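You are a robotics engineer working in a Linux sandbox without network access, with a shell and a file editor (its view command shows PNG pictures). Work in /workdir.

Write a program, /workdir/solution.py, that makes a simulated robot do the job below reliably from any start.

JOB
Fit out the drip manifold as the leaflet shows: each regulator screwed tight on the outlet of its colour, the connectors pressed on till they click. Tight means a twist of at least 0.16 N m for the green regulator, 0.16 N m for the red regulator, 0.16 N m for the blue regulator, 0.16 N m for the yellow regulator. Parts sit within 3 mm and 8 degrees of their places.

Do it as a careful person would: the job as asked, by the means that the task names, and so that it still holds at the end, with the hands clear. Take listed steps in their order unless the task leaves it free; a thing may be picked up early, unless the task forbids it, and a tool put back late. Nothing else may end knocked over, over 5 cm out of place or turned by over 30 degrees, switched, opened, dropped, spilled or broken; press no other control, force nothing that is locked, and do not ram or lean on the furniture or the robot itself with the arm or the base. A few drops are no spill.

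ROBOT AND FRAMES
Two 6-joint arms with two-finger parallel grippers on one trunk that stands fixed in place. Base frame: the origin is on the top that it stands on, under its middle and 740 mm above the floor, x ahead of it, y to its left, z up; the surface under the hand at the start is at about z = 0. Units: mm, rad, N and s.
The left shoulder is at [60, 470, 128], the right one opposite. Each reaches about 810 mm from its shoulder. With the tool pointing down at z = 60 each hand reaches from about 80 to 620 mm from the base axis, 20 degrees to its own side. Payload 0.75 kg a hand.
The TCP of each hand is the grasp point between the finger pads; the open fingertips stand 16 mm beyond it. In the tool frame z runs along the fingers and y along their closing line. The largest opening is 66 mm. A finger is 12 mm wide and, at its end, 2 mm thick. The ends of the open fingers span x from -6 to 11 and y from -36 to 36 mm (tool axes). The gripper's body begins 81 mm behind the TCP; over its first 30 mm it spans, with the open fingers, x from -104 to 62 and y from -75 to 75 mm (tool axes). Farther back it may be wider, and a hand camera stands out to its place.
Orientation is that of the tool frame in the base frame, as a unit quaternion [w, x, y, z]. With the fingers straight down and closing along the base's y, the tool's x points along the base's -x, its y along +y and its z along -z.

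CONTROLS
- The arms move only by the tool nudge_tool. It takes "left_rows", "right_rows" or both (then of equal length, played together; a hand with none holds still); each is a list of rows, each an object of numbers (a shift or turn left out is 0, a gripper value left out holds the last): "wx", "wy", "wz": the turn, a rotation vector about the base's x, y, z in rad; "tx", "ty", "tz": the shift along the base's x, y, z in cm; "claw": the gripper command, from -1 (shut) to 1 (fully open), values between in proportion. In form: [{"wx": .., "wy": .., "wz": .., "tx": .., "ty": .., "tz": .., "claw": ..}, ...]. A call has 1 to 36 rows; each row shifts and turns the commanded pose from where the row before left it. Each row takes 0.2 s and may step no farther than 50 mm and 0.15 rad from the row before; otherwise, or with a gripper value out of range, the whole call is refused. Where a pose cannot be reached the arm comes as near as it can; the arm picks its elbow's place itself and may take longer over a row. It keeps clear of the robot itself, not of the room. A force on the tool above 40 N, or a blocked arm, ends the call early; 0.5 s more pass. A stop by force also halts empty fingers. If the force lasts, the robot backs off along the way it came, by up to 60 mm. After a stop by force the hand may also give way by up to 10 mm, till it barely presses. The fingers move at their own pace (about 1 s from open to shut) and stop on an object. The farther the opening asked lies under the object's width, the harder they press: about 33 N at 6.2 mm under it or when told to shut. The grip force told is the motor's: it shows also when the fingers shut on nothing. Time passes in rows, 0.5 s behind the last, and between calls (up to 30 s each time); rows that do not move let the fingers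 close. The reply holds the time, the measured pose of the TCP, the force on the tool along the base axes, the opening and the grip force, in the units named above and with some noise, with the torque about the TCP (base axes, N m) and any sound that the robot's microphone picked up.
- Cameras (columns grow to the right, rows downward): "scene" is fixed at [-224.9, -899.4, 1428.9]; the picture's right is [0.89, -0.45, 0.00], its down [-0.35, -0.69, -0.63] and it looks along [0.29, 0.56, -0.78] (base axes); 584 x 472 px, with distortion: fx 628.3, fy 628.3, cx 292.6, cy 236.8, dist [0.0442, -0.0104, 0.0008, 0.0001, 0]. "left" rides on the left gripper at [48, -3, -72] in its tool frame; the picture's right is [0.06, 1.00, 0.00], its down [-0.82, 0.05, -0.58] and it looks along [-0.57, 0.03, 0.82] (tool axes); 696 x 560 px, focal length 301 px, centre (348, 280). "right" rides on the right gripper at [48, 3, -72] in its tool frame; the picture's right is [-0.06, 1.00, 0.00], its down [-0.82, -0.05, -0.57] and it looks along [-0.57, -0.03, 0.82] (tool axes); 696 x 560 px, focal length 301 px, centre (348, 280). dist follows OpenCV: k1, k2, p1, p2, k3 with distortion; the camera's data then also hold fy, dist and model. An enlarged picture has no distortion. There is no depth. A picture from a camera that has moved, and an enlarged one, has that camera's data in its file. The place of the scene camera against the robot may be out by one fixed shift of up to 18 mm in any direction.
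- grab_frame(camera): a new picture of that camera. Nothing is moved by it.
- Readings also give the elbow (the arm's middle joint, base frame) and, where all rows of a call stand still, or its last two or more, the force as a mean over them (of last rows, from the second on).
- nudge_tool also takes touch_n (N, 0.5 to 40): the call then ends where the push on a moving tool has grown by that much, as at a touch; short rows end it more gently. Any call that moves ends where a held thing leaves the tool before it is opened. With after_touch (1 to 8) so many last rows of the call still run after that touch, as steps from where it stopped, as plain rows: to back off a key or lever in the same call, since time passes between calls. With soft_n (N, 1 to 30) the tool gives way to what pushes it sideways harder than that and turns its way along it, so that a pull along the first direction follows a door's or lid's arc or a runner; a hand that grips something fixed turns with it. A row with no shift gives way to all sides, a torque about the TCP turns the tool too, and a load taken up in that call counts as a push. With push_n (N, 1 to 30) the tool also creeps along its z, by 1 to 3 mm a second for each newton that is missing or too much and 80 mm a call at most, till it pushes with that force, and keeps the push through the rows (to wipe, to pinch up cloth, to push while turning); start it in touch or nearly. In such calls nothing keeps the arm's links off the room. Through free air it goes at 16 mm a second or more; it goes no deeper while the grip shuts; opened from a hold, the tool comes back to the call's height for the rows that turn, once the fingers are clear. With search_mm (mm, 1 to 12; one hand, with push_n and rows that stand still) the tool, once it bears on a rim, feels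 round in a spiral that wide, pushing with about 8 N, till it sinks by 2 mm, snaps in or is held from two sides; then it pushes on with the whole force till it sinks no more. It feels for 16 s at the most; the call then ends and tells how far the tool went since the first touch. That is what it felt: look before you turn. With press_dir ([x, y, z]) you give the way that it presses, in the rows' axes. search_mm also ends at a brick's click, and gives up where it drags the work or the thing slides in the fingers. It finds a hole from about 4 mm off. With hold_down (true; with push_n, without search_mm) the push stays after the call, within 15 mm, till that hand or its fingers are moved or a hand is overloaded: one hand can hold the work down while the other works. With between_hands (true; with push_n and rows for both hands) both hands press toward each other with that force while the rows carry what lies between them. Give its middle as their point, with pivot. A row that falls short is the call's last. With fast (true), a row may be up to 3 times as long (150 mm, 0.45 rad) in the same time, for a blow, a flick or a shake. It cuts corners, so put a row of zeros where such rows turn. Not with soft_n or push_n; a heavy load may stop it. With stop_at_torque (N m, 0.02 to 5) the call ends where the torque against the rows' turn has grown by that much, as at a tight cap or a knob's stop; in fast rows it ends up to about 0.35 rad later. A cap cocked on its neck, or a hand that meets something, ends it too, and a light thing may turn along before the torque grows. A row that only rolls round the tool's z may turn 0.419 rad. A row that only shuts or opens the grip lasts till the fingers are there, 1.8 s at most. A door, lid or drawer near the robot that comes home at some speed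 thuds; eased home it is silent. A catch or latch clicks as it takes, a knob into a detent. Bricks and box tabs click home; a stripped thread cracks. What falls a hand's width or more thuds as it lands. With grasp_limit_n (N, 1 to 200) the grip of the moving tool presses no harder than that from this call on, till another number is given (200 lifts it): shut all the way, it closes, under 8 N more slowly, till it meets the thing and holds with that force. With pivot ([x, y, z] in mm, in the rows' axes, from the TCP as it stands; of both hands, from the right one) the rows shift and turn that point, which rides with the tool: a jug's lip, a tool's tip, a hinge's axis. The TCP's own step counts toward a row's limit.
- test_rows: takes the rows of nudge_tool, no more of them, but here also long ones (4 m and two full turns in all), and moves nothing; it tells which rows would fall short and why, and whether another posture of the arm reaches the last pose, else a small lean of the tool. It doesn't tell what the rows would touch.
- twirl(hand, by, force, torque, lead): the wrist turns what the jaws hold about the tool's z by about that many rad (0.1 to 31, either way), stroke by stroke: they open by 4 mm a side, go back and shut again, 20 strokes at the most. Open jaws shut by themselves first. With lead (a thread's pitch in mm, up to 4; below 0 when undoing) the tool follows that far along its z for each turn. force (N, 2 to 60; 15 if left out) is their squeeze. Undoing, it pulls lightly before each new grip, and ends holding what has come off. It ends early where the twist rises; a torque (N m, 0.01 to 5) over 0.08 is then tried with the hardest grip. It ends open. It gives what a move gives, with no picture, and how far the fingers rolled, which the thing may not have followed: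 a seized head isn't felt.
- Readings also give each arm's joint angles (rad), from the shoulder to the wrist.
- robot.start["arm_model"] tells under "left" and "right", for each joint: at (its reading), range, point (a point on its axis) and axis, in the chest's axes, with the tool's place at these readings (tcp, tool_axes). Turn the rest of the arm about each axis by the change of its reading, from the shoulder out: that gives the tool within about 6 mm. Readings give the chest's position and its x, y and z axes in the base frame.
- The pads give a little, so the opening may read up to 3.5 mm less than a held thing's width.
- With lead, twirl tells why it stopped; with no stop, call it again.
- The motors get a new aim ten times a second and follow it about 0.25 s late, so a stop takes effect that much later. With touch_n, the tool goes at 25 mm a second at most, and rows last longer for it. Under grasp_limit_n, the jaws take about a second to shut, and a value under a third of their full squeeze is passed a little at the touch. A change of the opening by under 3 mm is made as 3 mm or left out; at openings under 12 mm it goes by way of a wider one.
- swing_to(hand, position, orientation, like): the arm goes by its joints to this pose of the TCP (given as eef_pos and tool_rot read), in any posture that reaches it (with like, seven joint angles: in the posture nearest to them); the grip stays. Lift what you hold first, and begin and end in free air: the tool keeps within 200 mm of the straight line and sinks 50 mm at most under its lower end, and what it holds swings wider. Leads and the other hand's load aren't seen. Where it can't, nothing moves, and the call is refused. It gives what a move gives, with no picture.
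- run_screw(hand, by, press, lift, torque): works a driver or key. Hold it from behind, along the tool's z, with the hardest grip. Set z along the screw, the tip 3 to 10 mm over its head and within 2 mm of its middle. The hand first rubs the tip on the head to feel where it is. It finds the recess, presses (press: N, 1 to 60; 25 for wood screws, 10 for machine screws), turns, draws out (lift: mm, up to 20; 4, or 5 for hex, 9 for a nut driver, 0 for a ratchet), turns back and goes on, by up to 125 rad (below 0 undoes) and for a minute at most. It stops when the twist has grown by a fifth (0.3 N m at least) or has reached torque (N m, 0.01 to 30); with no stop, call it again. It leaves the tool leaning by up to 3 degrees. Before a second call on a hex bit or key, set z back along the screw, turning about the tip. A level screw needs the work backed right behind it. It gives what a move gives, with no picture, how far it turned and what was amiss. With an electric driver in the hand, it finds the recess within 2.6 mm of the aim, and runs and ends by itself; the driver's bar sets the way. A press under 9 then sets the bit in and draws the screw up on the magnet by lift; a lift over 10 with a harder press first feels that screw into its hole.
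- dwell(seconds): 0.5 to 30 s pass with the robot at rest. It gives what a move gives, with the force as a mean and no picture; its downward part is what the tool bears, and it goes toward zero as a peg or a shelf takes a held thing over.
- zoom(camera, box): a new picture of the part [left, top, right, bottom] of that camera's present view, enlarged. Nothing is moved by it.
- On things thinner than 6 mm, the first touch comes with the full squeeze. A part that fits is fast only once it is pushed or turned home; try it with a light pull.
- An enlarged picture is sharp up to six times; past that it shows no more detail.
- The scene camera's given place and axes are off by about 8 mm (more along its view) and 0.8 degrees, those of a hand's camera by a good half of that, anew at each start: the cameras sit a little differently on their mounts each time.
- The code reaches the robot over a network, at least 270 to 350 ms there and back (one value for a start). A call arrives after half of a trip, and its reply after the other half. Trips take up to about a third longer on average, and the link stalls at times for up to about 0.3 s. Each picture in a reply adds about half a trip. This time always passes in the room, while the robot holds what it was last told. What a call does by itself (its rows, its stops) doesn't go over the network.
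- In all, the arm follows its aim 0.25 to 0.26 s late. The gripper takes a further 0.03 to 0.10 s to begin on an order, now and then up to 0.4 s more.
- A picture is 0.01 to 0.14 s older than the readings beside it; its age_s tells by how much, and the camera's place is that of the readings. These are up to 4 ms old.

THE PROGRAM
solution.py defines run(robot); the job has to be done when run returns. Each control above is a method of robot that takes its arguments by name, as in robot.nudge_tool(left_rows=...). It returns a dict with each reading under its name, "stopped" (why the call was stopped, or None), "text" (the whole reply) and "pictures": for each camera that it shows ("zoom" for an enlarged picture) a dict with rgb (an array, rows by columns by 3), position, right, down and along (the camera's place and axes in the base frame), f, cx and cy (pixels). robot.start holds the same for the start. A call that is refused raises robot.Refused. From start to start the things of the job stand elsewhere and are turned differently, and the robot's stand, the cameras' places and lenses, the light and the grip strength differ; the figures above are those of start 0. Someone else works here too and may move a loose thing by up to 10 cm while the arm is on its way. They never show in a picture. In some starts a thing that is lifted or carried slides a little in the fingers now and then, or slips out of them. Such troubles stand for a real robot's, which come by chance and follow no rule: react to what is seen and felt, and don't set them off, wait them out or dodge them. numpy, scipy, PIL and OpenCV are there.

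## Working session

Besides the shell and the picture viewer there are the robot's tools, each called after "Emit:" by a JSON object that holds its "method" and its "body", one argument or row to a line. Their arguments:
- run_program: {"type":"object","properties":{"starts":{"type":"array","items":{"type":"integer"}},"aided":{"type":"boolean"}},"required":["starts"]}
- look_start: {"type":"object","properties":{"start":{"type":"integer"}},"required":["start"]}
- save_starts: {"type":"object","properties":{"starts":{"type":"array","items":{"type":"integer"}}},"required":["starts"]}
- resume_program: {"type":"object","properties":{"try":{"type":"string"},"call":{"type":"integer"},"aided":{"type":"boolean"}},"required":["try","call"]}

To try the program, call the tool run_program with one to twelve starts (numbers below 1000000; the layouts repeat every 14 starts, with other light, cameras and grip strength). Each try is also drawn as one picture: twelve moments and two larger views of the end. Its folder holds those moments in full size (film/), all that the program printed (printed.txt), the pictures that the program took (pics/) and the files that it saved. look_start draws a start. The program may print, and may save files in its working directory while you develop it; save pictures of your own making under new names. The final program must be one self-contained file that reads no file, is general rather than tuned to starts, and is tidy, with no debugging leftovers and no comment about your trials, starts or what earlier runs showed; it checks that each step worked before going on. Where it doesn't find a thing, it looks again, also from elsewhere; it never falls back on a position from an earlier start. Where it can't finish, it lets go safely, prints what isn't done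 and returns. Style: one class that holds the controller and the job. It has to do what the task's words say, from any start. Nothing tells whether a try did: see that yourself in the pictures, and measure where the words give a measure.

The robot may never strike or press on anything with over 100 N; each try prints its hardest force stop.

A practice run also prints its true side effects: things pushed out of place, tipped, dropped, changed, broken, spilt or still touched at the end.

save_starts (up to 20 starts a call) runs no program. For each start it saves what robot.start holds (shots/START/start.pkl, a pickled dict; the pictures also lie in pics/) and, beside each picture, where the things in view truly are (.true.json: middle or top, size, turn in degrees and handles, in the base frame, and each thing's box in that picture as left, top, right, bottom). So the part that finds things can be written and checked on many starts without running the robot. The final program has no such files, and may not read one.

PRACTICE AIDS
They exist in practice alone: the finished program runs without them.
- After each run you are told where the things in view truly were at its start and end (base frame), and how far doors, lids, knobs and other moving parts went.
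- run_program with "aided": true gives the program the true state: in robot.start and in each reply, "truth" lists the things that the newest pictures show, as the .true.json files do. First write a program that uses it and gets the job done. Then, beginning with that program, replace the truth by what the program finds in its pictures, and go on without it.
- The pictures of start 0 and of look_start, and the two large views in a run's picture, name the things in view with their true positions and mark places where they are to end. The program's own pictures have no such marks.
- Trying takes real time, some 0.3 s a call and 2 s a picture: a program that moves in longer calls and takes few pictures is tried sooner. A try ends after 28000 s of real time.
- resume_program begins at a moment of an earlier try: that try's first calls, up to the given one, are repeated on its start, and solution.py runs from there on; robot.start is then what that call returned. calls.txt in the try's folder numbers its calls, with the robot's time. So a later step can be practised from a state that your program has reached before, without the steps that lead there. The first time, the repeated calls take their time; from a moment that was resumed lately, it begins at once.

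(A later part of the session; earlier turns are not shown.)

Emit:
{"method": "run_program", "body": {
  "starts": [50,51,52,53,54,55,56,57,58,59,60,61]
}}

```text
start 50: the program ran to its end; ended at 1797 s after 1035 calls; force stops 0; side effects: none; picture: runs/026_start50/film.png
truly, at the start (base frame, mm): gauze strainer middle [230.0, 215.0, 25.0], turned -90.0 degrees; sealing collar middle [230.0, -270.0, 15.0], turned -90.0 degrees; gauze strainer middle [300.0, 215.0, 25.0], turned -90.0 degrees; sealing collar middle [300.0, -270.0, 15.0], turned -90.0 degrees; gauze strainer middle [370.0, 215.0, 25.0], turned -90.0 degrees; sealing collar middle [370.0, -270.0, 15.0], turned -90.0 degrees; gauze strainer middle [440.0, 215.0, 25.0], turned -90.0 degrees; sealing collar middle [440.0, -270.0, 15.0], turned -90.0 degrees; green regulator middle [370.0, 290.0, 44.0], turned -90.0 degrees; red regulator middle [230.0, 290.0, 44.0], turned -90.0 degrees; blue regulator middle [440.0, 290.0, 44.0], turned -90.0 degrees; yellow regulator middle [300.0, 290.0, 44.0], turned -90.0 degrees; hose connector middle [230.0, -335.0, 38.0], turned -90.0 degrees; hose connector middle [300.0, -335.0, 38.0], turned -90.0 degrees; hose connector middle [370.0, -335.0, 38.0], turned -90.0 degrees; hose connector middle [440.0, -335.0, 38.0], turned -90.0 degrees
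truly, at the end (base frame, mm): green regulator middle [280.0, 91.0, 113.0], turned 72.0 degrees; red regulator middle [281.0, 11.0, 113.0], turned 95.0 degrees; blue regulator middle [281.0, -69.0, 113.0], turned 158.0 degrees; yellow regulator middle [281.0, -149.0, 113.0], turned 42.0 degrees; hose connector middle [281.0, -69.0, 157.0], turned -89.0 degrees; hose connector middle [281.0, 11.0, 157.0], turned -90.0 degrees; hose connector middle [281.0, 91.0, 157.0], turned -90.0 degrees; hose connector middle [282.0, -149.0, 157.0], turned -90.0 degrees; drip manifold middle [273.0, -29.0, 50.0], turned -90.0 degrees; jar of marmalade middle [610.0, -500.0, 170.0], turned 170.0 degrees
fitted 16

start 51: the program ran to its end; ended at 1736 s after 1003 calls; force stops 0; side effects: none; picture: runs/026_start51/film.png
truly, at the start (base frame, mm): gauze strainer middle [230.0, 215.0, 25.0], turned -90.0 degrees; sealing collar middle [230.0, -270.0, 15.0], turned -90.0 degrees; gauze strainer middle [300.0, 215.0, 25.0], turned -90.0 degrees; sealing collar middle [300.0, -270.0, 15.0], turned -90.0 degrees; gauze strainer middle [370.0, 215.0, 25.0], turned -90.0 degrees; sealing collar middle [370.0, -270.0, 15.0], turned -90.0 degrees; gauze strainer middle [440.0, 215.0, 25.0], turned -90.0 degrees; sealing collar middle [440.0, -270.0, 15.0], turned -90.0 degrees; green regulator middle [370.0, 290.0, 44.0], turned -90.0 degrees; red regulator middle [230.0, 290.0, 44.0], turned -90.0 degrees; blue regulator middle [440.0, 290.0, 44.0], turned -90.0 degrees; yellow regulator middle [300.0, 290.0, 44.0], turned -90.0 degrees; hose connector middle [230.0, -335.0, 38.0], turned -90.0 degrees; hose connector middle [300.0, -335.0, 38.0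], turned -90.0 degrees; hose connector middle [370.0, -335.0, 38.0], turned -90.0 degrees; hose connector middle [440.0, -335.0, 38.0], turned -90.0 degrees
truly, at the end (base frame, mm): green regulator middle [280.0, 91.0, 113.0], turned 80.0 degrees; red regulator middle [280.0, 11.0, 113.0], turned 82.0 degrees; blue regulator middle [280.0, -69.0, 113.0], turned 37.0 degrees; yellow regulator middle [280.0, -149.0, 113.0], turned 47.0 degrees; hose connector middle [280.0, -69.0, 157.0], turned -90.0 degrees; hose connector middle [280.0, 11.0, 157.0], turned -89.0 degrees; hose connector middle [280.0, 91.0, 157.0], turned -90.0 degrees; hose connector middle [281.0, -149.0, 157.0], turned -89.0 degrees; jar of marmalade middle [610.0, -500.0, 170.0], turned 170.0 degrees; drip manifold middle [273.0, -29.0, 50.0], turned -90.0 degrees
fitted 16

start 52: the program ran to its end; ended at 1663 s after 948 calls; force stops 0; side effects: none; picture: runs/026_start52/film.png
truly, at the start (base frame, mm): gauze strainer middle [230.0, 215.0, 25.0], turned -90.0 degrees; sealing collar middle [230.0, -270.0, 15.0], turned -90.0 degrees; gauze strainer middle [300.0, 215.0, 25.0], turned -90.0 degrees; sealing collar middle [300.0, -270.0, 15.0], turned -90.0 degrees; gauze strainer middle [370.0, 215.0, 25.0], turned -90.0 degrees; sealing collar middle [370.0, -270.0, 15.0], turned -90.0 degrees; gauze strainer middle [440.0, 215.0, 25.0], turned -90.0 degrees; sealing collar middle [440.0, -270.0, 15.0], turned -90.0 degrees; green regulator middle [370.0, 290.0, 44.0], turned -90.0 degrees; red regulator middle [230.0, 290.0, 44.0], turned -90.0 degrees; yellow regulator middle [300.0, 290.0, 44.0], turned -90.0 degrees; hose connector middle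 [230.0, -335.0, 38.0], turned -90.0 degrees; hose connector middle [300.0, -335.0, 38.0], turned -90.0 degrees; hose connector middle [370.0, -335.0, 38.0], turned -90.0 degrees; hose connector middle [440.0, -335.0, 38.0], turned -90.0 degrees; drip manifold middle [273.0, -30.0, 50.0], turned -90.0 degrees
truly, at the end (base frame, mm): green regulator middle [283.0, 91.0, 113.0], turned 77.0 degrees; red regulator middle [283.0, 11.0, 113.0], turned 79.0 degrees; blue regulator middle [283.0, -69.0, 113.0], turned 93.0 degrees; yellow regulator middle [283.0, -149.0, 113.0], turned -75.0 degrees; hose connector middle [283.0, -69.0, 157.0], turned -90.0 degrees; hose connector middle [283.0, 11.0, 157.0], turned -30.0 degrees; hose connector middle [283.0, 91.0, 157.0], turned -121.0 degrees; hose connector middle [283.0, -149.0, 157.0], turned -90.0 degrees; drip manifold middle [275.0, -29.0, 50.0], turned -90.0 degrees; jar of marmalade middle [610.0, -500.0, 170.0], turned 170.0 degrees; manifold board middle [341.0, 0.0, 5.0], turned -90.0 degrees
fitted 16

start 53: the program ran to its end; ended at 1726 s after 981 calls; force stops 0; side effects: none; picture: runs/026_start53/film.png
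truly, at the start (base frame, mm): gauze strainer middle [230.0, 265.0, 25.0], turned -90.0 degrees; sealing collar middle [230.0, -220.0, 15.0], turned -90.0 degrees; gauze strainer middle [300.0, 265.0, 25.0], turned -90.0 degrees; sealing collar middle [300.0, -220.0, 15.0], turned -90.0 degrees; gauze strainer middle [370.0, 265.0, 25.0], turned -90.0 degrees; sealing collar middle [370.0, -220.0, 15.0], turned -90.0 degrees; gauze strainer middle [440.0, 265.0, 25.0], turned -90.0 degrees; sealing collar middle [440.0, -220.0, 15.0], turned -90.0 degrees; green regulator middle [370.0, 340.0, 44.0], turned -90.0 degrees; red regulator middle [230.0, 340.0, 44.0], turned -90.0 degrees; blue regulator middle [440.0, 340.0, 44.0], turned -90.0 degrees; yellow regulator middle [300.0, 340.0, 44.0], turned -90.0 degrees; hose connector middle [230.0, -285.0, 38.0], turned -90.0 degrees; hose connector middle [300.0, -285.0, 38.0], turned -90.0 degrees; hose connector middle [370.0, -285.0, 38.0], turned -90.0 degrees; hose connector middle [440.0, -285.0, 38.0], turned -90.0 degrees
truly, at the end (base frame, mm): green regulator middle [280.0, 143.0, 113.0], turned 79.0 degrees; red regulator middle [280.0, 63.0, 113.0], turned 78.0 degrees; blue regulator middle [280.0, -17.0, 113.0], turned 36.0 degrees; yellow regulator middle [280.0, -97.0, 113.0], turned 75.0 degrees; hose connector middle [280.0, 63.0, 157.0], turned -106.0 degrees; hose connector middle [280.0, -17.0, 157.0], turned -90.0 degrees; hose connector middle [281.0, -97.0, 157.0], turned -90.0 degrees; hose connector middle [280.0, 143.0, 157.0], turned -90.0 degrees; jar of marmalade middle [610.0, -450.0, 170.0], turned 170.0 degrees; drip manifold middle [273.0, 23.0, 50.0], turned -90.0 degrees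; manifold board middle [340.0, 50.0, 5.0], turned -90.0 degrees
fitted 16

start 54: the program ran to its end; ended at 1652 s after 938 calls; force stops 0; side effects: none; picture: runs/026_start54/film.png
truly, at the start (base frame, mm): gauze strainer middle [230.0, 215.0, 25.0], turned -90.0 degrees; sealing collar middle [230.0, -270.0, 15.0], turned -90.0 degrees; gauze strainer middle [300.0, 215.0, 25.0], turned -90.0 degrees; sealing collar middle [300.0, -270.0, 15.0], turned -90.0 degrees; gauze strainer middle [370.0, 215.0, 25.0], turned -90.0 degrees; sealing collar middle [370.0, -270.0, 15.0], turned -90.0 degrees; gauze strainer middle [440.0, 215.0, 25.0], turned -90.0 degrees; sealing collar middle [440.0, -270.0, 15.0], turned -90.0 degrees; green regulator middle [370.0, 290.0, 44.0], turned -90.0 degrees; red regulator middle [230.0, 290.0, 44.0], turned -90.0 degrees; yellow regulator middle [300.0, 290.0, 44.0], turned -90.0 degrees; hose connector middle [230.0, -335.0, 38.0], turned -90.0 degrees; hose connector middle [300.0, -335.0, 38.0], turned -90.0 degrees; hose connector middle [370.0, -335.0, 38.0], turned -90.0 degrees; hose connector middle [440.0, -335.0, 38.0], turned -90.0 degrees; drip manifold middle [273.0, -30.0, 50.0], turned -90.0 degrees
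truly, at the end (base frame, mm): green regulator middle [281.0, 92.0, 113.0], turned 73.0 degrees; red regulator middle [281.0, 12.0, 113.0], turned 81.0 degrees; blue regulator middle [281.0, -68.0, 113.0], turned 139.0 degrees; yellow regulator middle [282.0, -148.0, 113.0], turned -74.0 degrees; hose connector middle [282.0, -68.0, 157.0], turned -89.0 degrees; hose connector middle [281.0, 12.0, 157.0], turned -90.0 degrees; hose connector middle [281.0, 92.0, 157.0], turned -90.0 degrees; hose connector middle [282.0, -148.0, 157.0], turned -90.0 degrees; drip manifold middle [274.0, -28.0, 50.0], turned -90.0 degrees; jar of marmalade middle [610.0, -500.0, 170.0], turned 170.0 degrees; manifold board middle [340.0, 0.0, 5.0], turned -90.0 degrees
fitted 16

start 55: the program ran to its end; ended at 1728 s after 998 calls; force stops 0; side effects: none; picture: runs/026_start55/film.png
truly, at the start (base frame, mm): gauze strainer middle [230.0, 265.0, 25.0], turned -90.0 degrees; sealing collar middle [230.0, -220.0, 15.0], turned -90.0 degrees; gauze strainer middle [300.0, 265.0, 25.0], turned -90.0 degrees; sealing collar middle [300.0, -220.0, 15.0], turned -90.0 degrees; gauze strainer middle [370.0, 265.0, 25.0], turned -90.0 degrees; sealing collar middle [370.0, -220.0, 15.0], turned -90.0 degrees; sealing collar middle [440.0, -220.0, 15.0], turned -90.0 degrees; green regulator middle [370.0, 340.0, 44.0], turned -90.0 degrees; red regulator middle [230.0, 340.0, 44.0], turned -90.0 degrees; blue regulator middle [440.0, 340.0, 44.0], turned -90.0 degrees; yellow regulator middle [300.0, 340.0, 44.0], turned -90.0 degrees; hose connector middle [230.0, -285.0, 38.0], turned -90.0 degrees; hose connector middle [300.0, -285.0, 38.0],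 turned -90.0 degrees; hose connector middle [370.0, -285.0, 38.0], turned -90.0 degrees; hose connector middle [440.0, -285.0, 38.0], turned -90.0 degrees; drip manifold middle [273.0, 20.0, 50.0], turned -90.0 degrees
truly, at the end (base frame, mm): green regulator middle [282.0, 140.0, 113.0], turned -136.0 degrees; red regulator middle [282.0, 60.0, 113.0], turned 80.0 degrees; blue regulator middle [282.0, -20.0, 113.0], turned 94.0 degrees; yellow regulator middle [282.0, -100.0, 113.0], turned 34.0 degrees; hose connector middle [283.0, 60.0, 157.0], turned -90.0 degrees; hose connector middle [282.0, -19.0, 157.0], turned -90.0 degrees; hose connector middle [282.0, -100.0, 157.0], turned -90.0 degrees; hose connector middle [282.0, 140.0, 157.0], turned -91.0 degrees; jar of marmalade middle [610.0, -450.0, 170.0], turned 170.0 degrees; drip manifold middle [274.0, 20.0, 50.0], turned -90.0 degrees; manifold board middle [340.0, 50.0, 5.0], turned -90.0 degrees
fitted 16

start 56: the program ran to its end; ended at 1612 s after 935 calls; force stops 0; side effects: none; picture: runs/026_start56/film.png
truly, at the start (base frame, mm): gauze strainer middle [230.0, 265.0, 25.0], turned -90.0 degrees; sealing collar middle [230.0, -220.0, 15.0], turned -90.0 degrees; gauze strainer middle [300.0, 265.0, 25.0], turned -90.0 degrees; sealing collar middle [300.0, -220.0, 15.0], turned -90.0 degrees; gauze strainer middle [370.0, 265.0, 25.0], turned -90.0 degrees; sealing collar middle [370.0, -220.0, 15.0], turned -90.0 degrees; gauze strainer middle [440.0, 265.0, 25.0], turned -90.0 degrees; sealing collar middle [440.0, -220.0, 15.0], turned -90.0 degrees; green regulator middle [370.0, 340.0, 44.0], turned -90.0 degrees; red regulator middle [230.0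, 340.0, 44.0], turned -90.0 degrees; blue regulator middle [440.0, 340.0, 44.0], turned -90.0 degrees; yellow regulator middle [300.0, 340.0, 44.0], turned -90.0 degrees; hose connector middle [230.0, -285.0, 38.0], turned -90.0 degrees; hose connector middle [300.0, -285.0, 38.0], turned -90.0 degrees; hose connector middle [370.0, -285.0, 38.0], turned -90.0 degrees; hose connector middle [440.0, -285.0, 38.0], turned -90.0 degrees
truly, at the end (base frame, mm): green regulator middle [280.0, 140.0, 113.0], turned 60.0 degrees; red regulator middle [280.0, 60.0, 113.0], turned 95.0 degrees; blue regulator middle [280.0, -20.0, 113.0], turned 81.0 degrees; yellow regulator middle [281.0, -100.0, 113.0], turned 94.0 degrees; hose connector middle [280.0, 60.0, 157.0], turned -90.0 degrees; hose connector middle [280.0, -19.0, 157.0], turned -90.0 degrees; hose connector middle [281.0, -100.0, 157.0], turned -90.0 degrees; hose connector middle [280.0, 140.0, 157.0], turned -90.0 degrees; drip manifold middle [273.0, 20.0, 50.0], turned -90.0 degrees; manifold board middle [340.0, 50.0, 5.0], turned -90.0 degrees; jar of marmalade middle [610.0, -450.0, 170.0], turned 170.0 degrees
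fitted 16

start 57: the program ran to its end; ended at 1713 s after 943 calls; force stops 0; side effects: none; picture: runs/026_start57/film.png
truly, at the start (base frame, mm): gauze strainer middle [230.0, 265.0, 25.0], turned -90.0 degrees; sealing collar middle [230.0, -220.0, 15.0], turned -90.0 degrees; gauze strainer middle [300.0, 265.0, 25.0], turned -90.0 degrees; sealing collar middle [300.0, -220.0, 15.0], turned -90.0 degrees; gauze strainer middle [370.0, 265.0, 25.0], turned -90.0 degrees; sealing collar middle [370.0, -220.0, 15.0], turned -90.0 degrees; gauze strainer middle [440.0, 265.0, 25.0], turned -90.0 degrees; sealing collar middle [440.0, -220.0, 15.0], turned -90.0 degrees; green regulator middle [370.0, 340.0, 44.0], turned -90.0 degrees; red regulator middle [230.0, 340.0, 44.0], turned -90.0 degrees; blue regulator middle [440.0, 340.0, 44.0], turned -90.0 degrees; yellow regulator middle [300.0, 340.0, 44.0], turned -90.0 degrees; hose connector middle [230.0, -285.0, 38.0], turned -90.0 degrees; hose connector middle [300.0, -285.0, 38.0], turned -90.0 degrees; hose connector middle [370.0, -285.0, 38.0], turned -90.0 degrees; hose connector middle [440.0, -285.0, 38.0], turned -90.0 degrees
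truly, at the end (base frame, mm): green regulator middle [281.0, 141.0, 113.0], turned 80.0 degrees; red regulator middle [281.0, 61.0, 113.0], turned 47.0 degrees; blue regulator middle [281.0, -19.0, 113.0], turned 59.0 degrees; yellow regulator middle [281.0, -99.0, 113.0], turned 45.0 degrees; hose connector middle [281.0, 61.0, 157.0], turned -90.0 degrees; hose connector middle [281.0, -19.0, 157.0], turned -90.0 degrees; hose connector middle [281.0, -99.0, 157.0], turned -90.0 degrees; hose connector middle [281.0, 141.0, 157.0], turned -90.0 degrees; jar of marmalade middle [610.0, -450.0, 170.0], turned 170.0 degrees; drip manifold middle [273.0, 21.0, 50.0], turned -90.0 degrees; manifold board middle [340.0, 50.0, 5.0], turned -90.0 degrees
fitted 16

start 58: the program ran to its end; ended at 1602 s after 966 calls; force stops 0; side effects: none; picture: runs/026_start58/film.png
truly, at the start (base frame, mm): gauze strainer middle [230.0, 265.0, 25.0], turned -90.0 degrees; sealing collar middle [230.0, -220.0, 15.0], turned -90.0 degrees; gauze strainer middle [300.0, 265.0, 25.0], turned -90.0 degrees; sealing collar middle [300.0, -220.0, 15.0], turned -90.0 degrees; gauze strainer middle [370.0, 265.0, 25.0], turned -90.0 degrees; sealing collar middle [370.0, -220.0, 15.0], turned -90.0 degrees; gauze strainer middle [440.0, 265.0, 25.0], turned -90.0 degrees; sealing collar middle [440.0, -220.0, 15.0], turned -90.0 degrees; green regulator middle [370.0, 340.0, 44.0], turned -90.0 degrees; red regulator middle [230.0, 340.0, 44.0], turned -90.0 degrees; blue regulator middle [440.0, 340.0, 44.0], turned -90.0 degrees; yellow regulator middle [300.0, 340.0, 44.0], turned -90.0 degrees; hose connector middle [230.0, -285.0, 38.0], turned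 -90.0 degrees; hose connector middle [300.0, -285.0, 38.0], turned -90.0 degrees; hose connector middle [370.0, -285.0, 38.0], turned -90.0 degrees; hose connector middle [440.0, -285.0, 38.0], turned -90.0 degrees
truly, at the end (base frame, mm): green regulator middle [281.0, 141.0, 113.0], turned 95.0 degrees; red regulator middle [281.0, 61.0, 113.0], turned 80.0 degrees; blue regulator middle [281.0, -19.0, 113.0], turned 68.0 degrees; yellow regulator middle [281.0, -99.0, 113.0], turned -136.0 degrees; hose connector middle [281.0, 61.0, 157.0], turned -91.0 degrees; hose connector middle [281.0, -19.0, 157.0], turned -90.0 degrees; hose connector middle [281.0, -99.0, 157.0], turned -90.0 degrees; hose connector middle [281.0, 141.0, 157.0], turned -89.0 degrees; jar of marmalade middle [610.0, -450.0, 170.0], turned 170.0 degrees; drip manifold middle [273.0, 21.0, 50.0], turned -90.0 degrees; manifold board middle [340.0, 50.0, 5.0], turned -90.0 degrees
fitted 16

start 59: the program ran to its end; ended at 1666 s after 963 calls; force stops 0; side effects: none; picture: runs/026_start59/film.png
truly, at the start (base frame, mm): gauze strainer middle [230.0, 265.0, 25.0], turned -90.0 degrees; sealing collar middle [230.0, -220.0, 15.0], turned -90.0 degrees; gauze strainer middle [300.0, 265.0, 25.0], turned -90.0 degrees; sealing collar middle [300.0, -220.0, 15.0], turned -90.0 degrees; gauze strainer middle [370.0, 265.0, 25.0], turned -90.0 degrees; sealing collar middle [370.0, -220.0, 15.0], turned -90.0 degrees; gauze strainer middle [440.0, 265.0, 25.0], turned -90.0 degrees; sealing collar middle [440.0, -220.0, 15.0], turned -90.0 degrees; green regulator middle [370.0, 340.0, 44.0], turned -90.0 degrees; red regulator middle [230.0,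 340.0, 44.0], turned -90.0 degrees; blue regulator middle [440.0, 340.0, 44.0], turned -90.0 degrees; yellow regulator middle [300.0, 340.0, 44.0], turned -90.0 degrees; hose connector middle [230.0, -285.0, 38.0], turned -90.0 degrees; hose connector middle [300.0, -285.0, 38.0], turned -90.0 degrees; hose connector middle [370.0, -285.0, 38.0], turned -90.0 degrees; hose connector middle [440.0, -285.0, 38.0], turned -90.0 degrees
truly, at the end (base frame, mm): green regulator middle [281.0, 141.0, 113.0], turned 79.0 degrees; red regulator middle [282.0, 61.0, 113.0], turned 94.0 degrees; blue regulator middle [282.0, -19.0, 113.0], turned 68.0 degrees; yellow regulator middle [282.0, -99.0, 113.0], turned 94.0 degrees; hose connector middle [282.0, 61.0, 157.0], turned -90.0 degrees; hose connector middle [282.0, -19.0, 157.0], turned -131.0 degrees; hose connector middle [282.0, -99.0, 157.0], turned -90.0 degrees; hose connector middle [282.0, 141.0, 157.0], turned -91.0 degrees; jar of marmalade middle [610.0, -450.0, 170.0], turned 170.0 degrees; drip manifold middle [274.0, 21.0, 50.0], turned -90.0 degrees; manifold board middle [340.0, 50.0, 5.0], turned -90.0 degrees
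fitted 16

start 60: the program ran to its end; ended at 1721 s after 973 calls; force stops 0; side effects: none; picture: runs/026_start60/film.png
truly, at the start (base frame, mm): gauze strainer middle [230.0, 215.0, 25.0], turned -90.0 degrees; sealing collar middle [230.0, -270.0, 15.0], turned -90.0 degrees; gauze strainer middle [300.0, 215.0, 25.0], turned -90.0 degrees; sealing collar middle [300.0, -270.0, 15.0], turned -90.0 degrees; gauze strainer middle [370.0, 215.0, 25.0], turned -90.0 degrees; sealing collar middle [370.0, -270.0, 15.0], turned -90.0 degrees; gauze strainer middle [440.0, 215.0, 25.0], turned -90.0 degrees; sealing collar middle [440.0, -270.0, 15.0], turned -90.0 degrees; green regulator middle [370.0, 290.0, 44.0], turned -90.0 degrees; red regulator middle [230.0, 290.0, 44.0], turned -90.0 degrees; yellow regulator middle [300.0, 290.0, 44.0], turned -90.0 degrees; hose connector middle [230.0, -335.0, 38.0], turned -90.0 degrees; hose connector middle [300.0, -335.0, 38.0], turned -90.0 degrees; hose connector middle [370.0, -335.0, 38.0], turned -90.0 degrees; hose connector middle [440.0, -335.0, 38.0], turned -90.0 degrees; drip manifold middle [273.0, -30.0, 50.0], turned -90.0 degrees
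truly, at the end (base frame, mm): green regulator middle [280.0, 92.0, 113.0], turned -150.0 degrees; red regulator middle [280.0, 12.0, 113.0], turned 80.0 degrees; blue regulator middle [280.0, -68.0, 113.0], turned 94.0 degrees; yellow regulator middle [281.0, -148.0, 113.0], turned -137.0 degrees; hose connector middle [281.0, -68.0, 157.0], turned -89.0 degrees; hose connector middle [280.0, 12.0, 157.0], turned -90.0 degrees; hose connector middle [280.0, 91.0, 157.0], turned -89.0 degrees; hose connector middle [281.0, -148.0, 157.0], turned -90.0 degrees; drip manifold middle [273.0, -28.0, 50.0], turned -90.0 degrees; jar of marmalade middle [610.0, -500.0, 170.0], turned 170.0 degrees
fitted 16

start 61: the program ran to its end; ended at 1690 s after 953 calls; force stops 0; side effects: none; picture: runs/026_start61/film.png
truly, at the start (base frame, mm): gauze strainer middle [230.0, 265.0, 25.0], turned -90.0 degrees; gauze strainer middle [300.0, 265.0, 25.0], turned -90.0 degrees; sealing collar middle [300.0, -220.0, 15.0], turned -90.0 degrees; gauze strainer middle [370.0, 265.0, 25.0], turned -90.0 degrees; sealing collar middle [370.0, -220.0, 15.0], turned -90.0 degrees; gauze strainer middle [440.0, 265.0, 25.0], turned -90.0 degrees; sealing collar middle [440.0, -220.0, 15.0], turned -90.0 degrees; green regulator middle [370.0, 340.0, 44.0], turned -90.0 degrees; red regulator middle [230.0, 340.0, 44.0], turned -90.0 degrees; blue regulator middle [440.0, 340.0, 44.0], turned -90.0 degrees; yellow regulator middle [300.0, 340.0, 44.0], turned -90.0 degrees; hose connector middle [230.0, -285.0, 38.0], turned -90.0 degrees; hose connector middle [300.0, -285.0, 38.0], turned -90.0 degrees; hose connector middle [370.0, -285.0, 38.0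], turned -90.0 degrees; hose connector middle [440.0, -285.0, 38.0], turned -90.0 degrees; drip manifold middle [273.0, 20.0, 50.0], turned -90.0 degrees
truly, at the end (base frame, mm): green regulator middle [280.0, 142.0, 113.0], turned 80.0 degrees; red regulator middle [281.0, 62.0, 113.0], turned 80.0 degrees; blue regulator middle [281.0, -18.0, 113.0], turned -2.0 degrees; yellow regulator middle [282.0, -98.0, 113.0], turned 21.0 degrees; hose connector middle [281.0, 62.0, 157.0], turned -103.0 degrees; hose connector middle [281.0, -18.0, 157.0], turned -90.0 degrees; hose connector middle [282.0, -98.0, 157.0], turned -90.0 degrees; hose connector middle [280.0, 142.0, 157.0], turned -104.0 degrees; jar of marmalade middle [610.0, -450.0, 170.0], turned 170.0 degrees; drip manifold middle [273.0, 22.0, 50.0], turned -90.0 degrees; manifold board middle [340.0, 50.0, 5.0], turned -90.0 degrees
fitted 16
```

```bash
cd /workdir; for d in runs/026_*; do echo "== $d $(cat $d/printed.txt | tail -2 | tr '\n' ' ')"; grep -E 'MISHAP|SET DOWN|SEARCH|searched|NOTE.*(crack|thud|pop|force|left the)' $d/log.txt | cut -c1-170; done
```

```text
== runs/026_start50 fitted 16 
[82 106] SET DOWN left slant 0.00 True
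[170 236] SET DOWN left slant 0.02 True
[231 329]   NOTE {} stopped in row 9 (right hand): the held thing left the tool; the commanded pose is now the
[231 329] MISHAP stopped in row 9 (right hand): the held thing left the tool
[237 339] SEARCH collar red [ 298.02 -273.67  103.28]
[240 341]   searched True [ 296.81 -274.75    9.  ] [ 0. -0.  1.]
[306 442] SET DOWN right slant 0.00 True
[410 596]   NOTE {} stopped in row 3 (left hand): the force on the tool changed by as much as was asked; the c
[469 744] SET DOWN left slant 0.00 True
[498 792]   NOTE {'heard': 'thud'} stopped in row 12 (right hand): the held thing left the tool; the commanded pose is now th
[498 792] MISHAP stopped in row 12 (right hand): the held thing left the tool
[503 800] SEARCH regulator blue [144.75  -0.05 155.35]
[506 801]   searched True [142.48  -4.51  20.42] [-0.15 -0.99 -0.04]
[520 826] SET DOWN right slant 1.60 True
[550 875] SET DOWN right slant 0.95 True
[592 942] MISHAP the regulator doesn't go onto its outlet
[613 969]   NOTE {} stopped in row 4 (right hand): the force on the tool changed by as much as was asked; the 
[683 1138]   NOTE {} stopped in row 4 (left hand): the force on the tool changed by as much as was asked; the c
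[747 1287] SET DOWN left slant 0.00 True
[795 1361]   NOTE {} stopped in row 3 (right hand): the force on the tool changed by as much as was asked; the 
[852 1513] SET DOWN right slant 0.00 True
[947 1661] SET DOWN right slant 0.00 True
== runs/026_start51 fitted 16 
[90 117] SET DOWN left slant 0.00 True
[184 251] SET DOWN left slant 0.01 True
[188 260] MISHAP the strainer has slid in the fingers
[194 271] SEARCH strainer white [149.85  -2.94  42.52]
[198 276]   searched True [145.33 -38.58   8.93] [-0.2   0.98  0.01]
[212 299] SET DOWN right slant 1.56 True
[240 342] SET DOWN right slant 0.94 True
[353 513] SET DOWN right slant 0.00 True
[466 677]   NOTE {} stopped in row 4 (left hand): the force on the tool changed by as much as was asked; the c
[522 826] SET DOWN left slant 0.01 True
[569 898]   NOTE {} stopped in row 3 (right hand): the force on the tool changed by as much as was asked; the 
[654 1085]   NOTE {} stopped in row 4 (left hand): the force on the tool changed by as much as was asked; the c
[710 1231] SET DOWN left slant 0.01 True
[757 1303]   NOTE {} stopped in row 3 (right hand): the force on the tool changed by as much as was asked; the 
[817 1451] SET DOWN right slant 0.01 True
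[919 1605] SET DOWN right slant 0.01 True
== runs/026_start52 fitted 16 
[91 121] SET DOWN left slant 0.01 True
[185 256] SET DOWN left slant 0.01 True
[298 426] SET DOWN right slant 0.00 True
[410 588]   NOTE {} stopped in row 3 (left hand): the force on the tool changed by as much as was asked; the c
[470 738] SET DOWN left slant 0.00 True
[517 811]   NOTE {} stopped in row 4 (right hand): the force on the tool changed by as much as was asked; the 
[592 986]   NOTE {} stopped in row 3 (left hand): the force on the tool changed by as much as was asked; the c
[645 1128] SET DOWN left slant 0.00 True
[691 1199]   NOTE {} stopped in row 3 (right hand): the force on the tool changed by as much as was asked; the 
[755 1370] SET DOWN right slant 0.01 True
[852 1519] SET DOWN right slant 0.00 True
== runs/026_start53 fitted 16 
[115 155] SET DOWN left slant 0.00 True
[234 332] SET DOWN right slant 0.00 True
[327 470] SET DOWN right slant 0.01 True
[328 473]   NOTE {} stopped in row 9 (right hand): the held thing left the tool; the commanded pose is now the
[328 473] MISHAP stopped in row 9 (right hand): the held thing left the tool
[334 483] SEARCH collar red [ 441.39 -218.47   99.63]
[337 486]   searched True [ 440.46 -218.51    9.01] [ 0. -0.  1.]
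[348 505] SET DOWN right slant 0.00 True
[351 514]   NOTE {'heard': 'thud'} stopped in row 7 (right hand): the held thing left the tool; the commanded pose is now the
[351 514] MISHAP stopped in row 7 (right hand): the held thing left the tool
[357 525] SEARCH collar red [144.67   0.7   35.74]
[361 530]   searched True [144.14   1.65   0.  ] [-0. -0.  1.]
[372 546] MISHAP the collar isn't where it was
[378 558] SEARCH collar red [111.11  88.29   4.88]
[381 561]   searched True [111.15  83.16  -0.01] [0. 0. 1.]
[423 622] SET DOWN left slant 0.00 True
[475 699]   NOTE {} stopped in row 3 (right hand): the force on the tool changed by as much as was asked; the 
[548 872]   NOTE {} stopped in row 3 (left hand): the force on the tool changed by as much as was asked; the c
[611 1033] SET DOWN left slant 0.01 True
[656 1103]   NOTE {} stopped in row 3 (right hand): the force on the tool changed by as much as was asked; the 
[737 1284]   NOTE {} stopped in row 3 (left hand): the force on the tool changed by as much as was asked; the c
[828 1487] SET DOWN right slant 0.01 True
[927 1638] SET DOWN right slant 0.00 True
== runs/026_start54 fitted 16 
[85 108] SET DOWN left slant 0.00 True
[175 240] SET DOWN left slant 0.01 True
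[289 411] SET DOWN right slant 0.00 True
[396 570]   NOTE {} stopped in row 3 (left hand): the force on the tool changed by as much as was asked; the c
[452 719] SET DOWN left slant 0.00 True
[502 794]   NOTE {} stopped in row 4 (right hand): the force on the tool changed by as much as was asked; the 
[580 970]   NOTE {} stopped in row 3 (left hand): the force on the tool changed by as much as was asked; the c
[637 1117] SET DOWN left slant 0.01 True
[683 1188]   NOTE {} stopped in row 3 (right hand): the force on the tool changed by as much as was asked; the 
[755 1369] SET DOWN right slant 0.00 True
[850 1515] SET DOWN right slant 0.01 True
== runs/026_start55 fitted 16 
[114 154] SET DOWN left slant 0.00 True
[206 282] MISHAP the collar isn't where it was
[212 295] SEARCH collar red [ 300.87 -222.26    9.02]
[215 297]   searched True [ 352.83 -184.33    9.01] [-0. -0.  1.]
[257 361] SET DOWN right slant 0.00 True
[349 500] SET DOWN right slant 0.00 True
[410 594] SET DOWN left slant 0.00 True
[459 667]   NOTE {} stopped in row 4 (right hand): the force on the tool changed by as much as was asked; the 
[531 833]   NOTE {} stopped in row 4 (left hand): the force on the tool changed by as much as was asked; the c
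[592 990] SET DOWN left slant 0.00 True
[642 1065]   NOTE {} stopped in row 3 (right hand): the force on the tool changed by as much as was asked; the 
[723 1244]   NOTE {} stopped in row 3 (left hand): the force on the tool changed by as much as was asked; the c
[827 1468] SET DOWN right slant 0.00 True
[873 1536] MISHAP the connector doesn't go onto its outlet
[944 1641] SET DOWN right slant 0.01 True
== runs/026_start56 fitted 16 
[116 153] SET DOWN left slant 0.01 True
[246 338] SET DOWN right slant 0.01 True
[347 486] SET DOWN right slant 0.01 True
[438 615]   NOTE {} stopped in row 4 (left hand): the force on the tool changed by as much as was asked; the c
[513 787]   NOTE {} stopped in row 3 (left hand): the force on the tool changed by as much as was asked; the c
[569 932] SET DOWN left slant 0.00 True
[618 1004]   NOTE {} stopped in row 3 (right hand): the force on the tool changed by as much as was asked; the 
[692 1173]   NOTE {} stopped in row 3 (left hand): the force on the tool changed by as much as was asked; the c
[783 1376] SET DOWN right slant 0.01 True
[883 1527] SET DOWN right slant 0.00 True
== runs/026_start57 fitted 16 
[110 156] SET DOWN left slant 0.00 True
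[233 344] SET DOWN right slant 0.01 True
[325 487] SET DOWN right slant 0.00 True
[389 587] SET DOWN left slant 0.00 True
[394 600]   NOTE {} stopped in row 4 (left hand): the held thing left the tool; the commanded pose is now the 
[394 600] MISHAP stopped in row 4 (left hand): the held thing left the tool
[398 608] SET DOWN left slant 0.01 True
[442 673]   NOTE {} stopped in row 4 (right hand): the force on the tool changed by as much as was asked; the 
[517 849]   NOTE {} stopped in row 4 (left hand): the force on the tool changed by as much as was asked; the c
[581 1009] SET DOWN left slant 0.00 True
[630 1085]   NOTE {} stopped in row 3 (right hand): the force on the tool changed by as much as was asked; the 
[707 1271]   NOTE {} stopped in row 3 (left hand): the force on the tool changed by as much as was asked; the c
[794 1474] SET DOWN right slant 0.00 True
[891 1627] SET DOWN right slant 0.00 True
== runs/026_start58 fitted 16 
[112 141] SET DOWN left slant 0.00 True
[238 315] SET DOWN right slant 0.00 True
[330 447] SET DOWN right slant 0.00 True
[388 532] SET DOWN left slant 0.01 True
[441 604]   NOTE {} stopped in row 4 (right hand): the force on the tool changed by as much as was asked; the 
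[518 771]   NOTE {} stopped in row 4 (left hand): the force on the tool changed by as much as was asked; the c
[575 918] SET DOWN left slant 0.01 True
[626 990]   NOTE {} stopped in row 3 (right hand): the force on the tool changed by as much as was asked; the 
[713 1175]   NOTE {} stopped in row 3 (left hand): the force on the tool changed by as much as was asked; the c
[809 1372] SET DOWN right slant 0.00 True
[912 1520] SET DOWN right slant 0.00 True
== runs/026_start59 fitted 16 
[113 150] SET DOWN left slant 0.00 True
[243 337] SET DOWN right slant 0.01 True
[336 473] SET DOWN right slant 0.01 True
[397 565] SET DOWN left slant 0.01 True
[405 580] MISHAP the regulator doesn't get down to the table
[410 589] SET DOWN left slant 0.01 True
[459 657]   NOTE {} stopped in row 3 (right hand): the force on the tool changed by as much as was asked; the 
[530 826]   NOTE {} stopped in row 3 (left hand): the force on the tool changed by as much as was asked; the c
[596 980] SET DOWN left slant 0.00 True
[642 1050]   NOTE {} stopped in row 3 (right hand): the force on the tool changed by as much as was asked; the 
[718 1232]   NOTE {} stopped in row 3 (left hand): the force on the tool changed by as much as was asked; the c
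[811 1429] SET DOWN right slant 0.00 True
[908 1578] SET DOWN right slant 0.01 True
== runs/026_start60 fitted 16 
[93 122] SET DOWN left slant 0.01 True
[186 256] SET DOWN left slant 0.01 True
[298 427] SET DOWN right slant 0.00 True
[349 503] MISHAP the collar isn't where it was
[355 515] SEARCH collar red [ 440.6  -272.94    9.01]
[358 518]   searched True [ 459.52 -201.24    9.  ] [-0. -0.  1.]
[420 606]   NOTE {} stopped in row 4 (left hand): the force on the tool changed by as much as was asked; the c
[485 765] SET DOWN left slant 0.00 True
[533 838]   NOTE {} stopped in row 3 (right hand): the force on the tool changed by as much as was asked; the 
[608 1014]   NOTE {} stopped in row 3 (left hand): the force on the tool changed by as much as was asked; the c
[677 1189] SET DOWN left slant 0.00 True
[724 1261]   NOTE {} stopped in row 3 (right hand): the force on the tool changed by as much as was asked; the 
[790 1438] SET DOWN right slant 0.01 True
[885 1585] SET DOWN right slant 0.00 True
== runs/026_start61 fitted 16 
[118 160] SET DOWN left slant 0.00 True
[238 341] SET DOWN right slant 0.01 True
[326 476] SET DOWN right slant 0.00 True
[390 573] SET DOWN left slant 0.00 True
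[439 647]   NOTE {} stopped in row 4 (right hand): the force on the tool changed by as much as was asked; the 
[522 834]   NOTE {} stopped in row 3 (left hand): the force on the tool changed by as much as was asked; the c
[584 991] SET DOWN left slant 0.00 True
[629 1060]   NOTE {} stopped in row 4 (right hand): the force on the tool changed by as much as was asked; the 
[702 1236]   NOTE {} stopped in row 3 (left hand): the force on the tool changed by as much as was asked; the c
[795 1442] SET DOWN right slant 0.00 True
[897 1599] SET DOWN right slant 0.00 True
```

View /workdir/runs/026_start50/film.png

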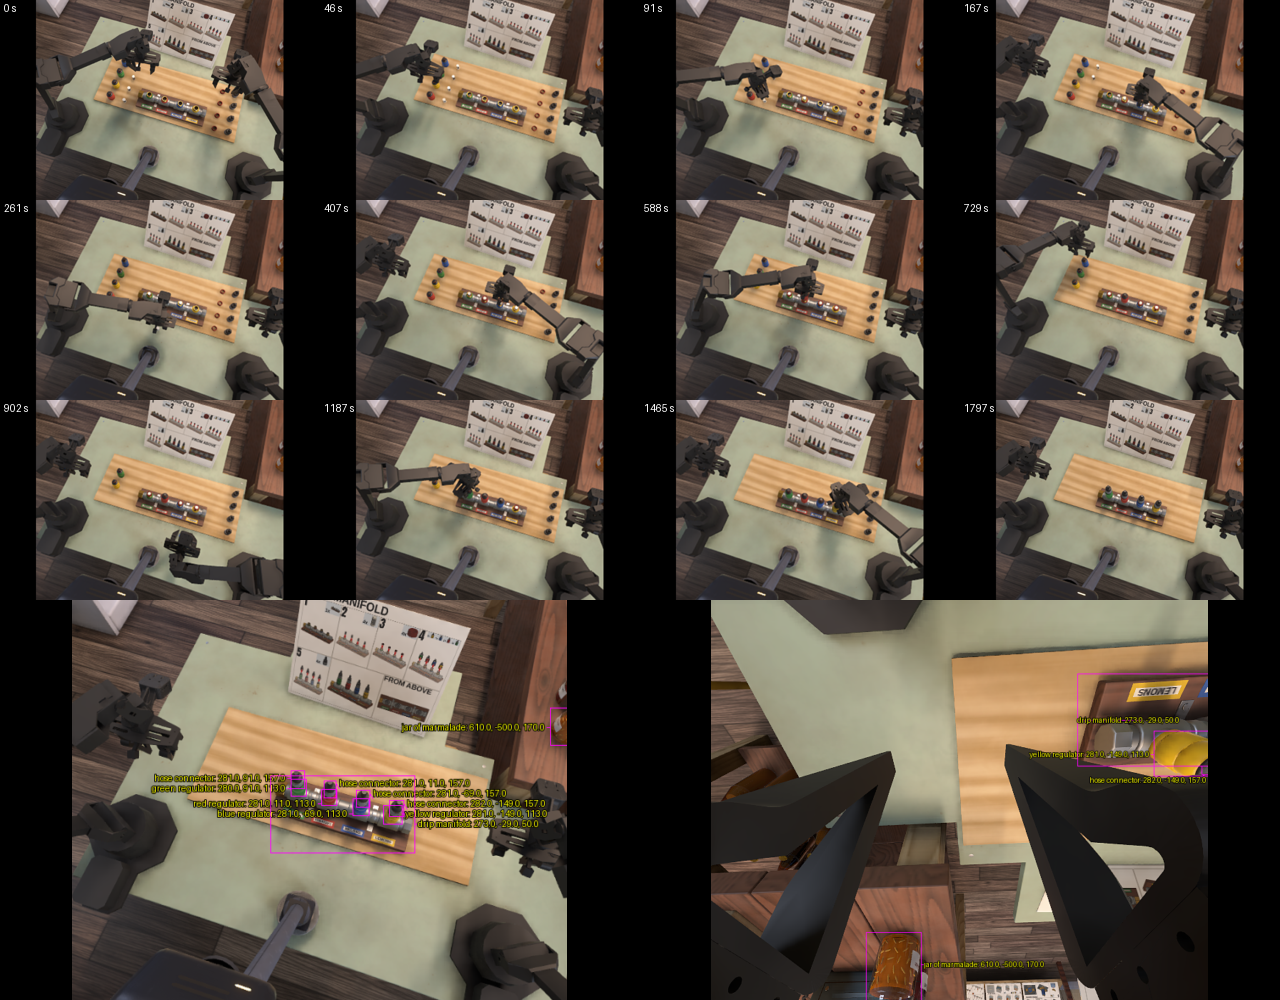

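```bash
cd /workdir; cat dev/lg.sh; dev/lg.sh 026_start57 385 400 | cut -c1-190; echo; dev/lg.sh 026_start59 398 418 | cut -c1-190
```

```text
#!/bin/bash
# usage: lg.sh run from to
awk -v a=$2 -v b=$3 '{n=substr($1,2)+0; if ($1 ~ /^\[/ && n>=a && n<=b) print}' /workdir/runs/$1/log.txt | grep -v -E "checkpoint|NOTE [a-z_]* \{'stops so far': '[^']*'\}$" | sed -e 's/  */ /g; s/\[ /[/g; s/ \]/]/g; s/ cpu [0-9.]*//' | cut -c1-${4:-170}
[385 581] glide l [-0.3 0.18 -11.] -> [-0.17 -0.12 0.88] [0.14 0.11 0.27] F [0.7, 0.2, 1.5] 
[385 581] lowered -1.4 [-0.19 -0.09 1.38]
[386 582] glide l [-0.17 -0.12 -3.05] -> [-0.07 -1.59 0.07] [-0.29 -0.02 -0.18] F [0.4, -0.1, 0.8] 
[387 584] glide l [-0.07 -1.59 -1.8] -> [0.46 -0.31 -0.2] [0.05 -0.13 -0.3] F [0.8, 0.5, 0.7] 
[388 585] glide l [0.46 -0.31 -4.4] -> [-0.97 -0.08 -0.02] [0.05 -0.01 -0.29] F [0.9, -0.2, 1.5] 
[388 585] lowered -0.5 [-0.96 -0.07 0.48]
[389 587] grip l 0 -> 32.7 24.3 [-0.12 -0.01 -0.4]
[389 587] picked left [0.84 0.03 46.12] [0.01 -0.05]
[389 587] SET DOWN left slant 0.00 True
[389 587] spot [143.86 0. 0.] [0. 0. 1.] tool z [-0. -0. -1.] room 20.0
[390 590] glide l [0. 0. 126.27] -> [1.01 -0.11 14.8] [-0.46 -1.49 0.29] F [0.6, 0.2, -3.1] 
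[391 594] glide l [-299.37 -333.13 4.8] -> [1. -1.85 -9.02] [-0.67 1.61 0.17] F [-0.8, 5.5, -2.6] 
[392 596] glide l [1. -1.85 -102.82] -> [-0.63 2.18 -4.9] [0.63 0.14 -0.04] F [0.1, -0.9, 1.8] 
[393 596] fit left man1.00
[393 596] try regulator blue 0.84 [144.59 -2.48 35.2]
[393 596] hold [1.24 0.03 48.01] [-0.43 -0.04] gap 32.3 0.84
[394 600] NOTE {} stopped in row 4 (left hand): the held thing left the tool; the commanded pose is now the 
[394 600] glide l [-1.02 2. -17.09] -> [-1.51 -0.56 -0.09] [0.21 0.1 -0.08] F [-0.1, 1.7, -0.6] stopped in row 4 (left hand): the held thing left the tool; the commanded 
[394 600] MISHAP stopped in row 4 (left hand): the held thing left the tool
[396 605] glide l [0. 0. 143.8] -> [-0.53 3.34 7.79] [-0.69 -0.11 -0.22] F [0.0, 2.1, -3.0] 
[397 606] grip r 50 -> 49.0 0.0 [0. 0. 0.]
[398 608] grip r 50 -> 49.0 0.1 [0. 0. 0.]
[398 608] SET DOWN left slant 0.01 True
[398 608] spot [143.91 30. 0.] [0. 0. 1.] tool z [0.01 -0. -1.] room 19.9
[399 609] glide l [-2.27 32.9 -55.4] -> [1.12 0.68 -2.67] [0.09 0.13 0.4] F [0.9, -5.7, -0.6] 
[400 612] glide l [1.12 0.68 -70.18] -> [0.69 -1.52 -11.2] [1.35 0.14 0.27] F [0.3, -0.1, 1.0] 

[398 568] glide l [0. 0. 126.34] -> [2.3 -0.65 13.75] [-0.59 -1.87 0.01] F [1.6, -0.4, -3.3] 
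[399 572] glide l [-297.12 -338.51 3.75] -> [-0.5 -2.72 -8.03] [-0.13 1.76 0.41] F [-1.2, 5.6, -2.0] 
[400 574] glide l [-0.5 -2.72 -101.83] -> [-1.06 2.84 -3.67] [0.43 0.53 -0.36] F [-0.3, -0.6, 0.8] 
[401 574] fit left man0.91
[401 574] try regulator blue 0.79 [147.67 -2.75 35.57]
[401 574] hold [1.2 0.06 46.46] [-0.67 -0.1] gap 32.4 0.79
[402 577] glide l [-1.09 2.84 -17.29] -> [1.16 -1.04 -1.5] [-0.13 -0.3 -0.4] F [0.1, -0.2, 1.6] 
[403 577] fit left
[403 577] try regulator blue 0.78 [144.99 1.13 19.76]
[403 577] hold [1.2 0.06 46.49] [-0.73 -0.1] gap 32.4 0.78
[404 579] glide l [1.1 -1.03 -7.5] -> [0.48 -0.11 -0.15] [0.1 -0.13 -0.09] F [-0.7, 1.7, 0.9] 
[405 580] glide l [0.48 -0.11 -4.56] -> [0.37 0.4 -3.17] [0.1 -0.01 0.02] F [-1.0, 3.1, 10.4] 
[405 580] lowered 12.0 [0.38 0.48 -12.01]
[405 580] MISHAP the regulator doesn't get down to the table
[407 586] glide l [0. 0. 152.49] -> [-1.49 1.95 17.3] [-1.6 -0.24 0.24] F [0.5, 0.3, -2.6] 
[408 587] glide l [-1.49 1.95 10.3] -> [-0.97 1.24 2.85] [-0.33 0.08 0.25] F [0.9, -3.9, -2.7] 
[409 588] grip r 50 -> 49.0 0.0 [0. 0. 0.]
[410 589] grip r 50 -> 49.0 0.0 [0. 0. 0.]
[410 589] SET DOWN left slant 0.01 True
[410 589] spot [146.44 30. 0.] [0. 0. 1.] tool z [0.01 -0. -1.] room 19.9
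[411 591] glide l [-0.34 31.13 -54.83] -> [1.66 -0.4 -3.37] [0.13 0.06 -0.16] F [1.4, -5.1, -0.3] 
[412 593] glide l [1.66 -0.4 -70.87] -> [0.05 -0.7 -12.17] [1.61 0.32 -0.3] F [0.0, -0.6, 1.4] 
[413 593] fit left man1.00
[413 593] try regulator blue 0.37 [146.52 29.38 44.19]
[413 593] try regulator blue 0.81 [146.43 29.2 33.68]
[413 593] hold [1.48 0.19 57.] [-1.13 -0.23] gap 32.4 0.81
[414 595] glide l [-0.05 -0.68 -16.32] -> [-0.6 -0.38 1.12] [0.23 -0.24 0.1] F [0.0, 2.1, 1.1] 
[415 595] fit left
[415 595] try regulator blue 0.79 [146.92 30.09 16.19]
[415 595] hold [1.39 0.13 57.03] [-1.05 -0.17] gap 32.4 0.79
[416 597] glide l [-0.65 -0.38 -6.07] -> [-1.12 -0.29 -2.03] [0.05 0.06 0.09] F [0.2, -0.5, 1.6] 
[417 599] glide l [-1.12 -0.29 -4.46] -> [-0.15 0.29 -0.19] [0.17 0.06 0.08] F [1.0, -0.4, 0.4] 
[418 600] glide l [-0.15 0.29 -4.] -> [0.18 -0.45 1.45] [-0.29 -0.05 -0.05] F [-0.1, 1.3, -0.5] 
```

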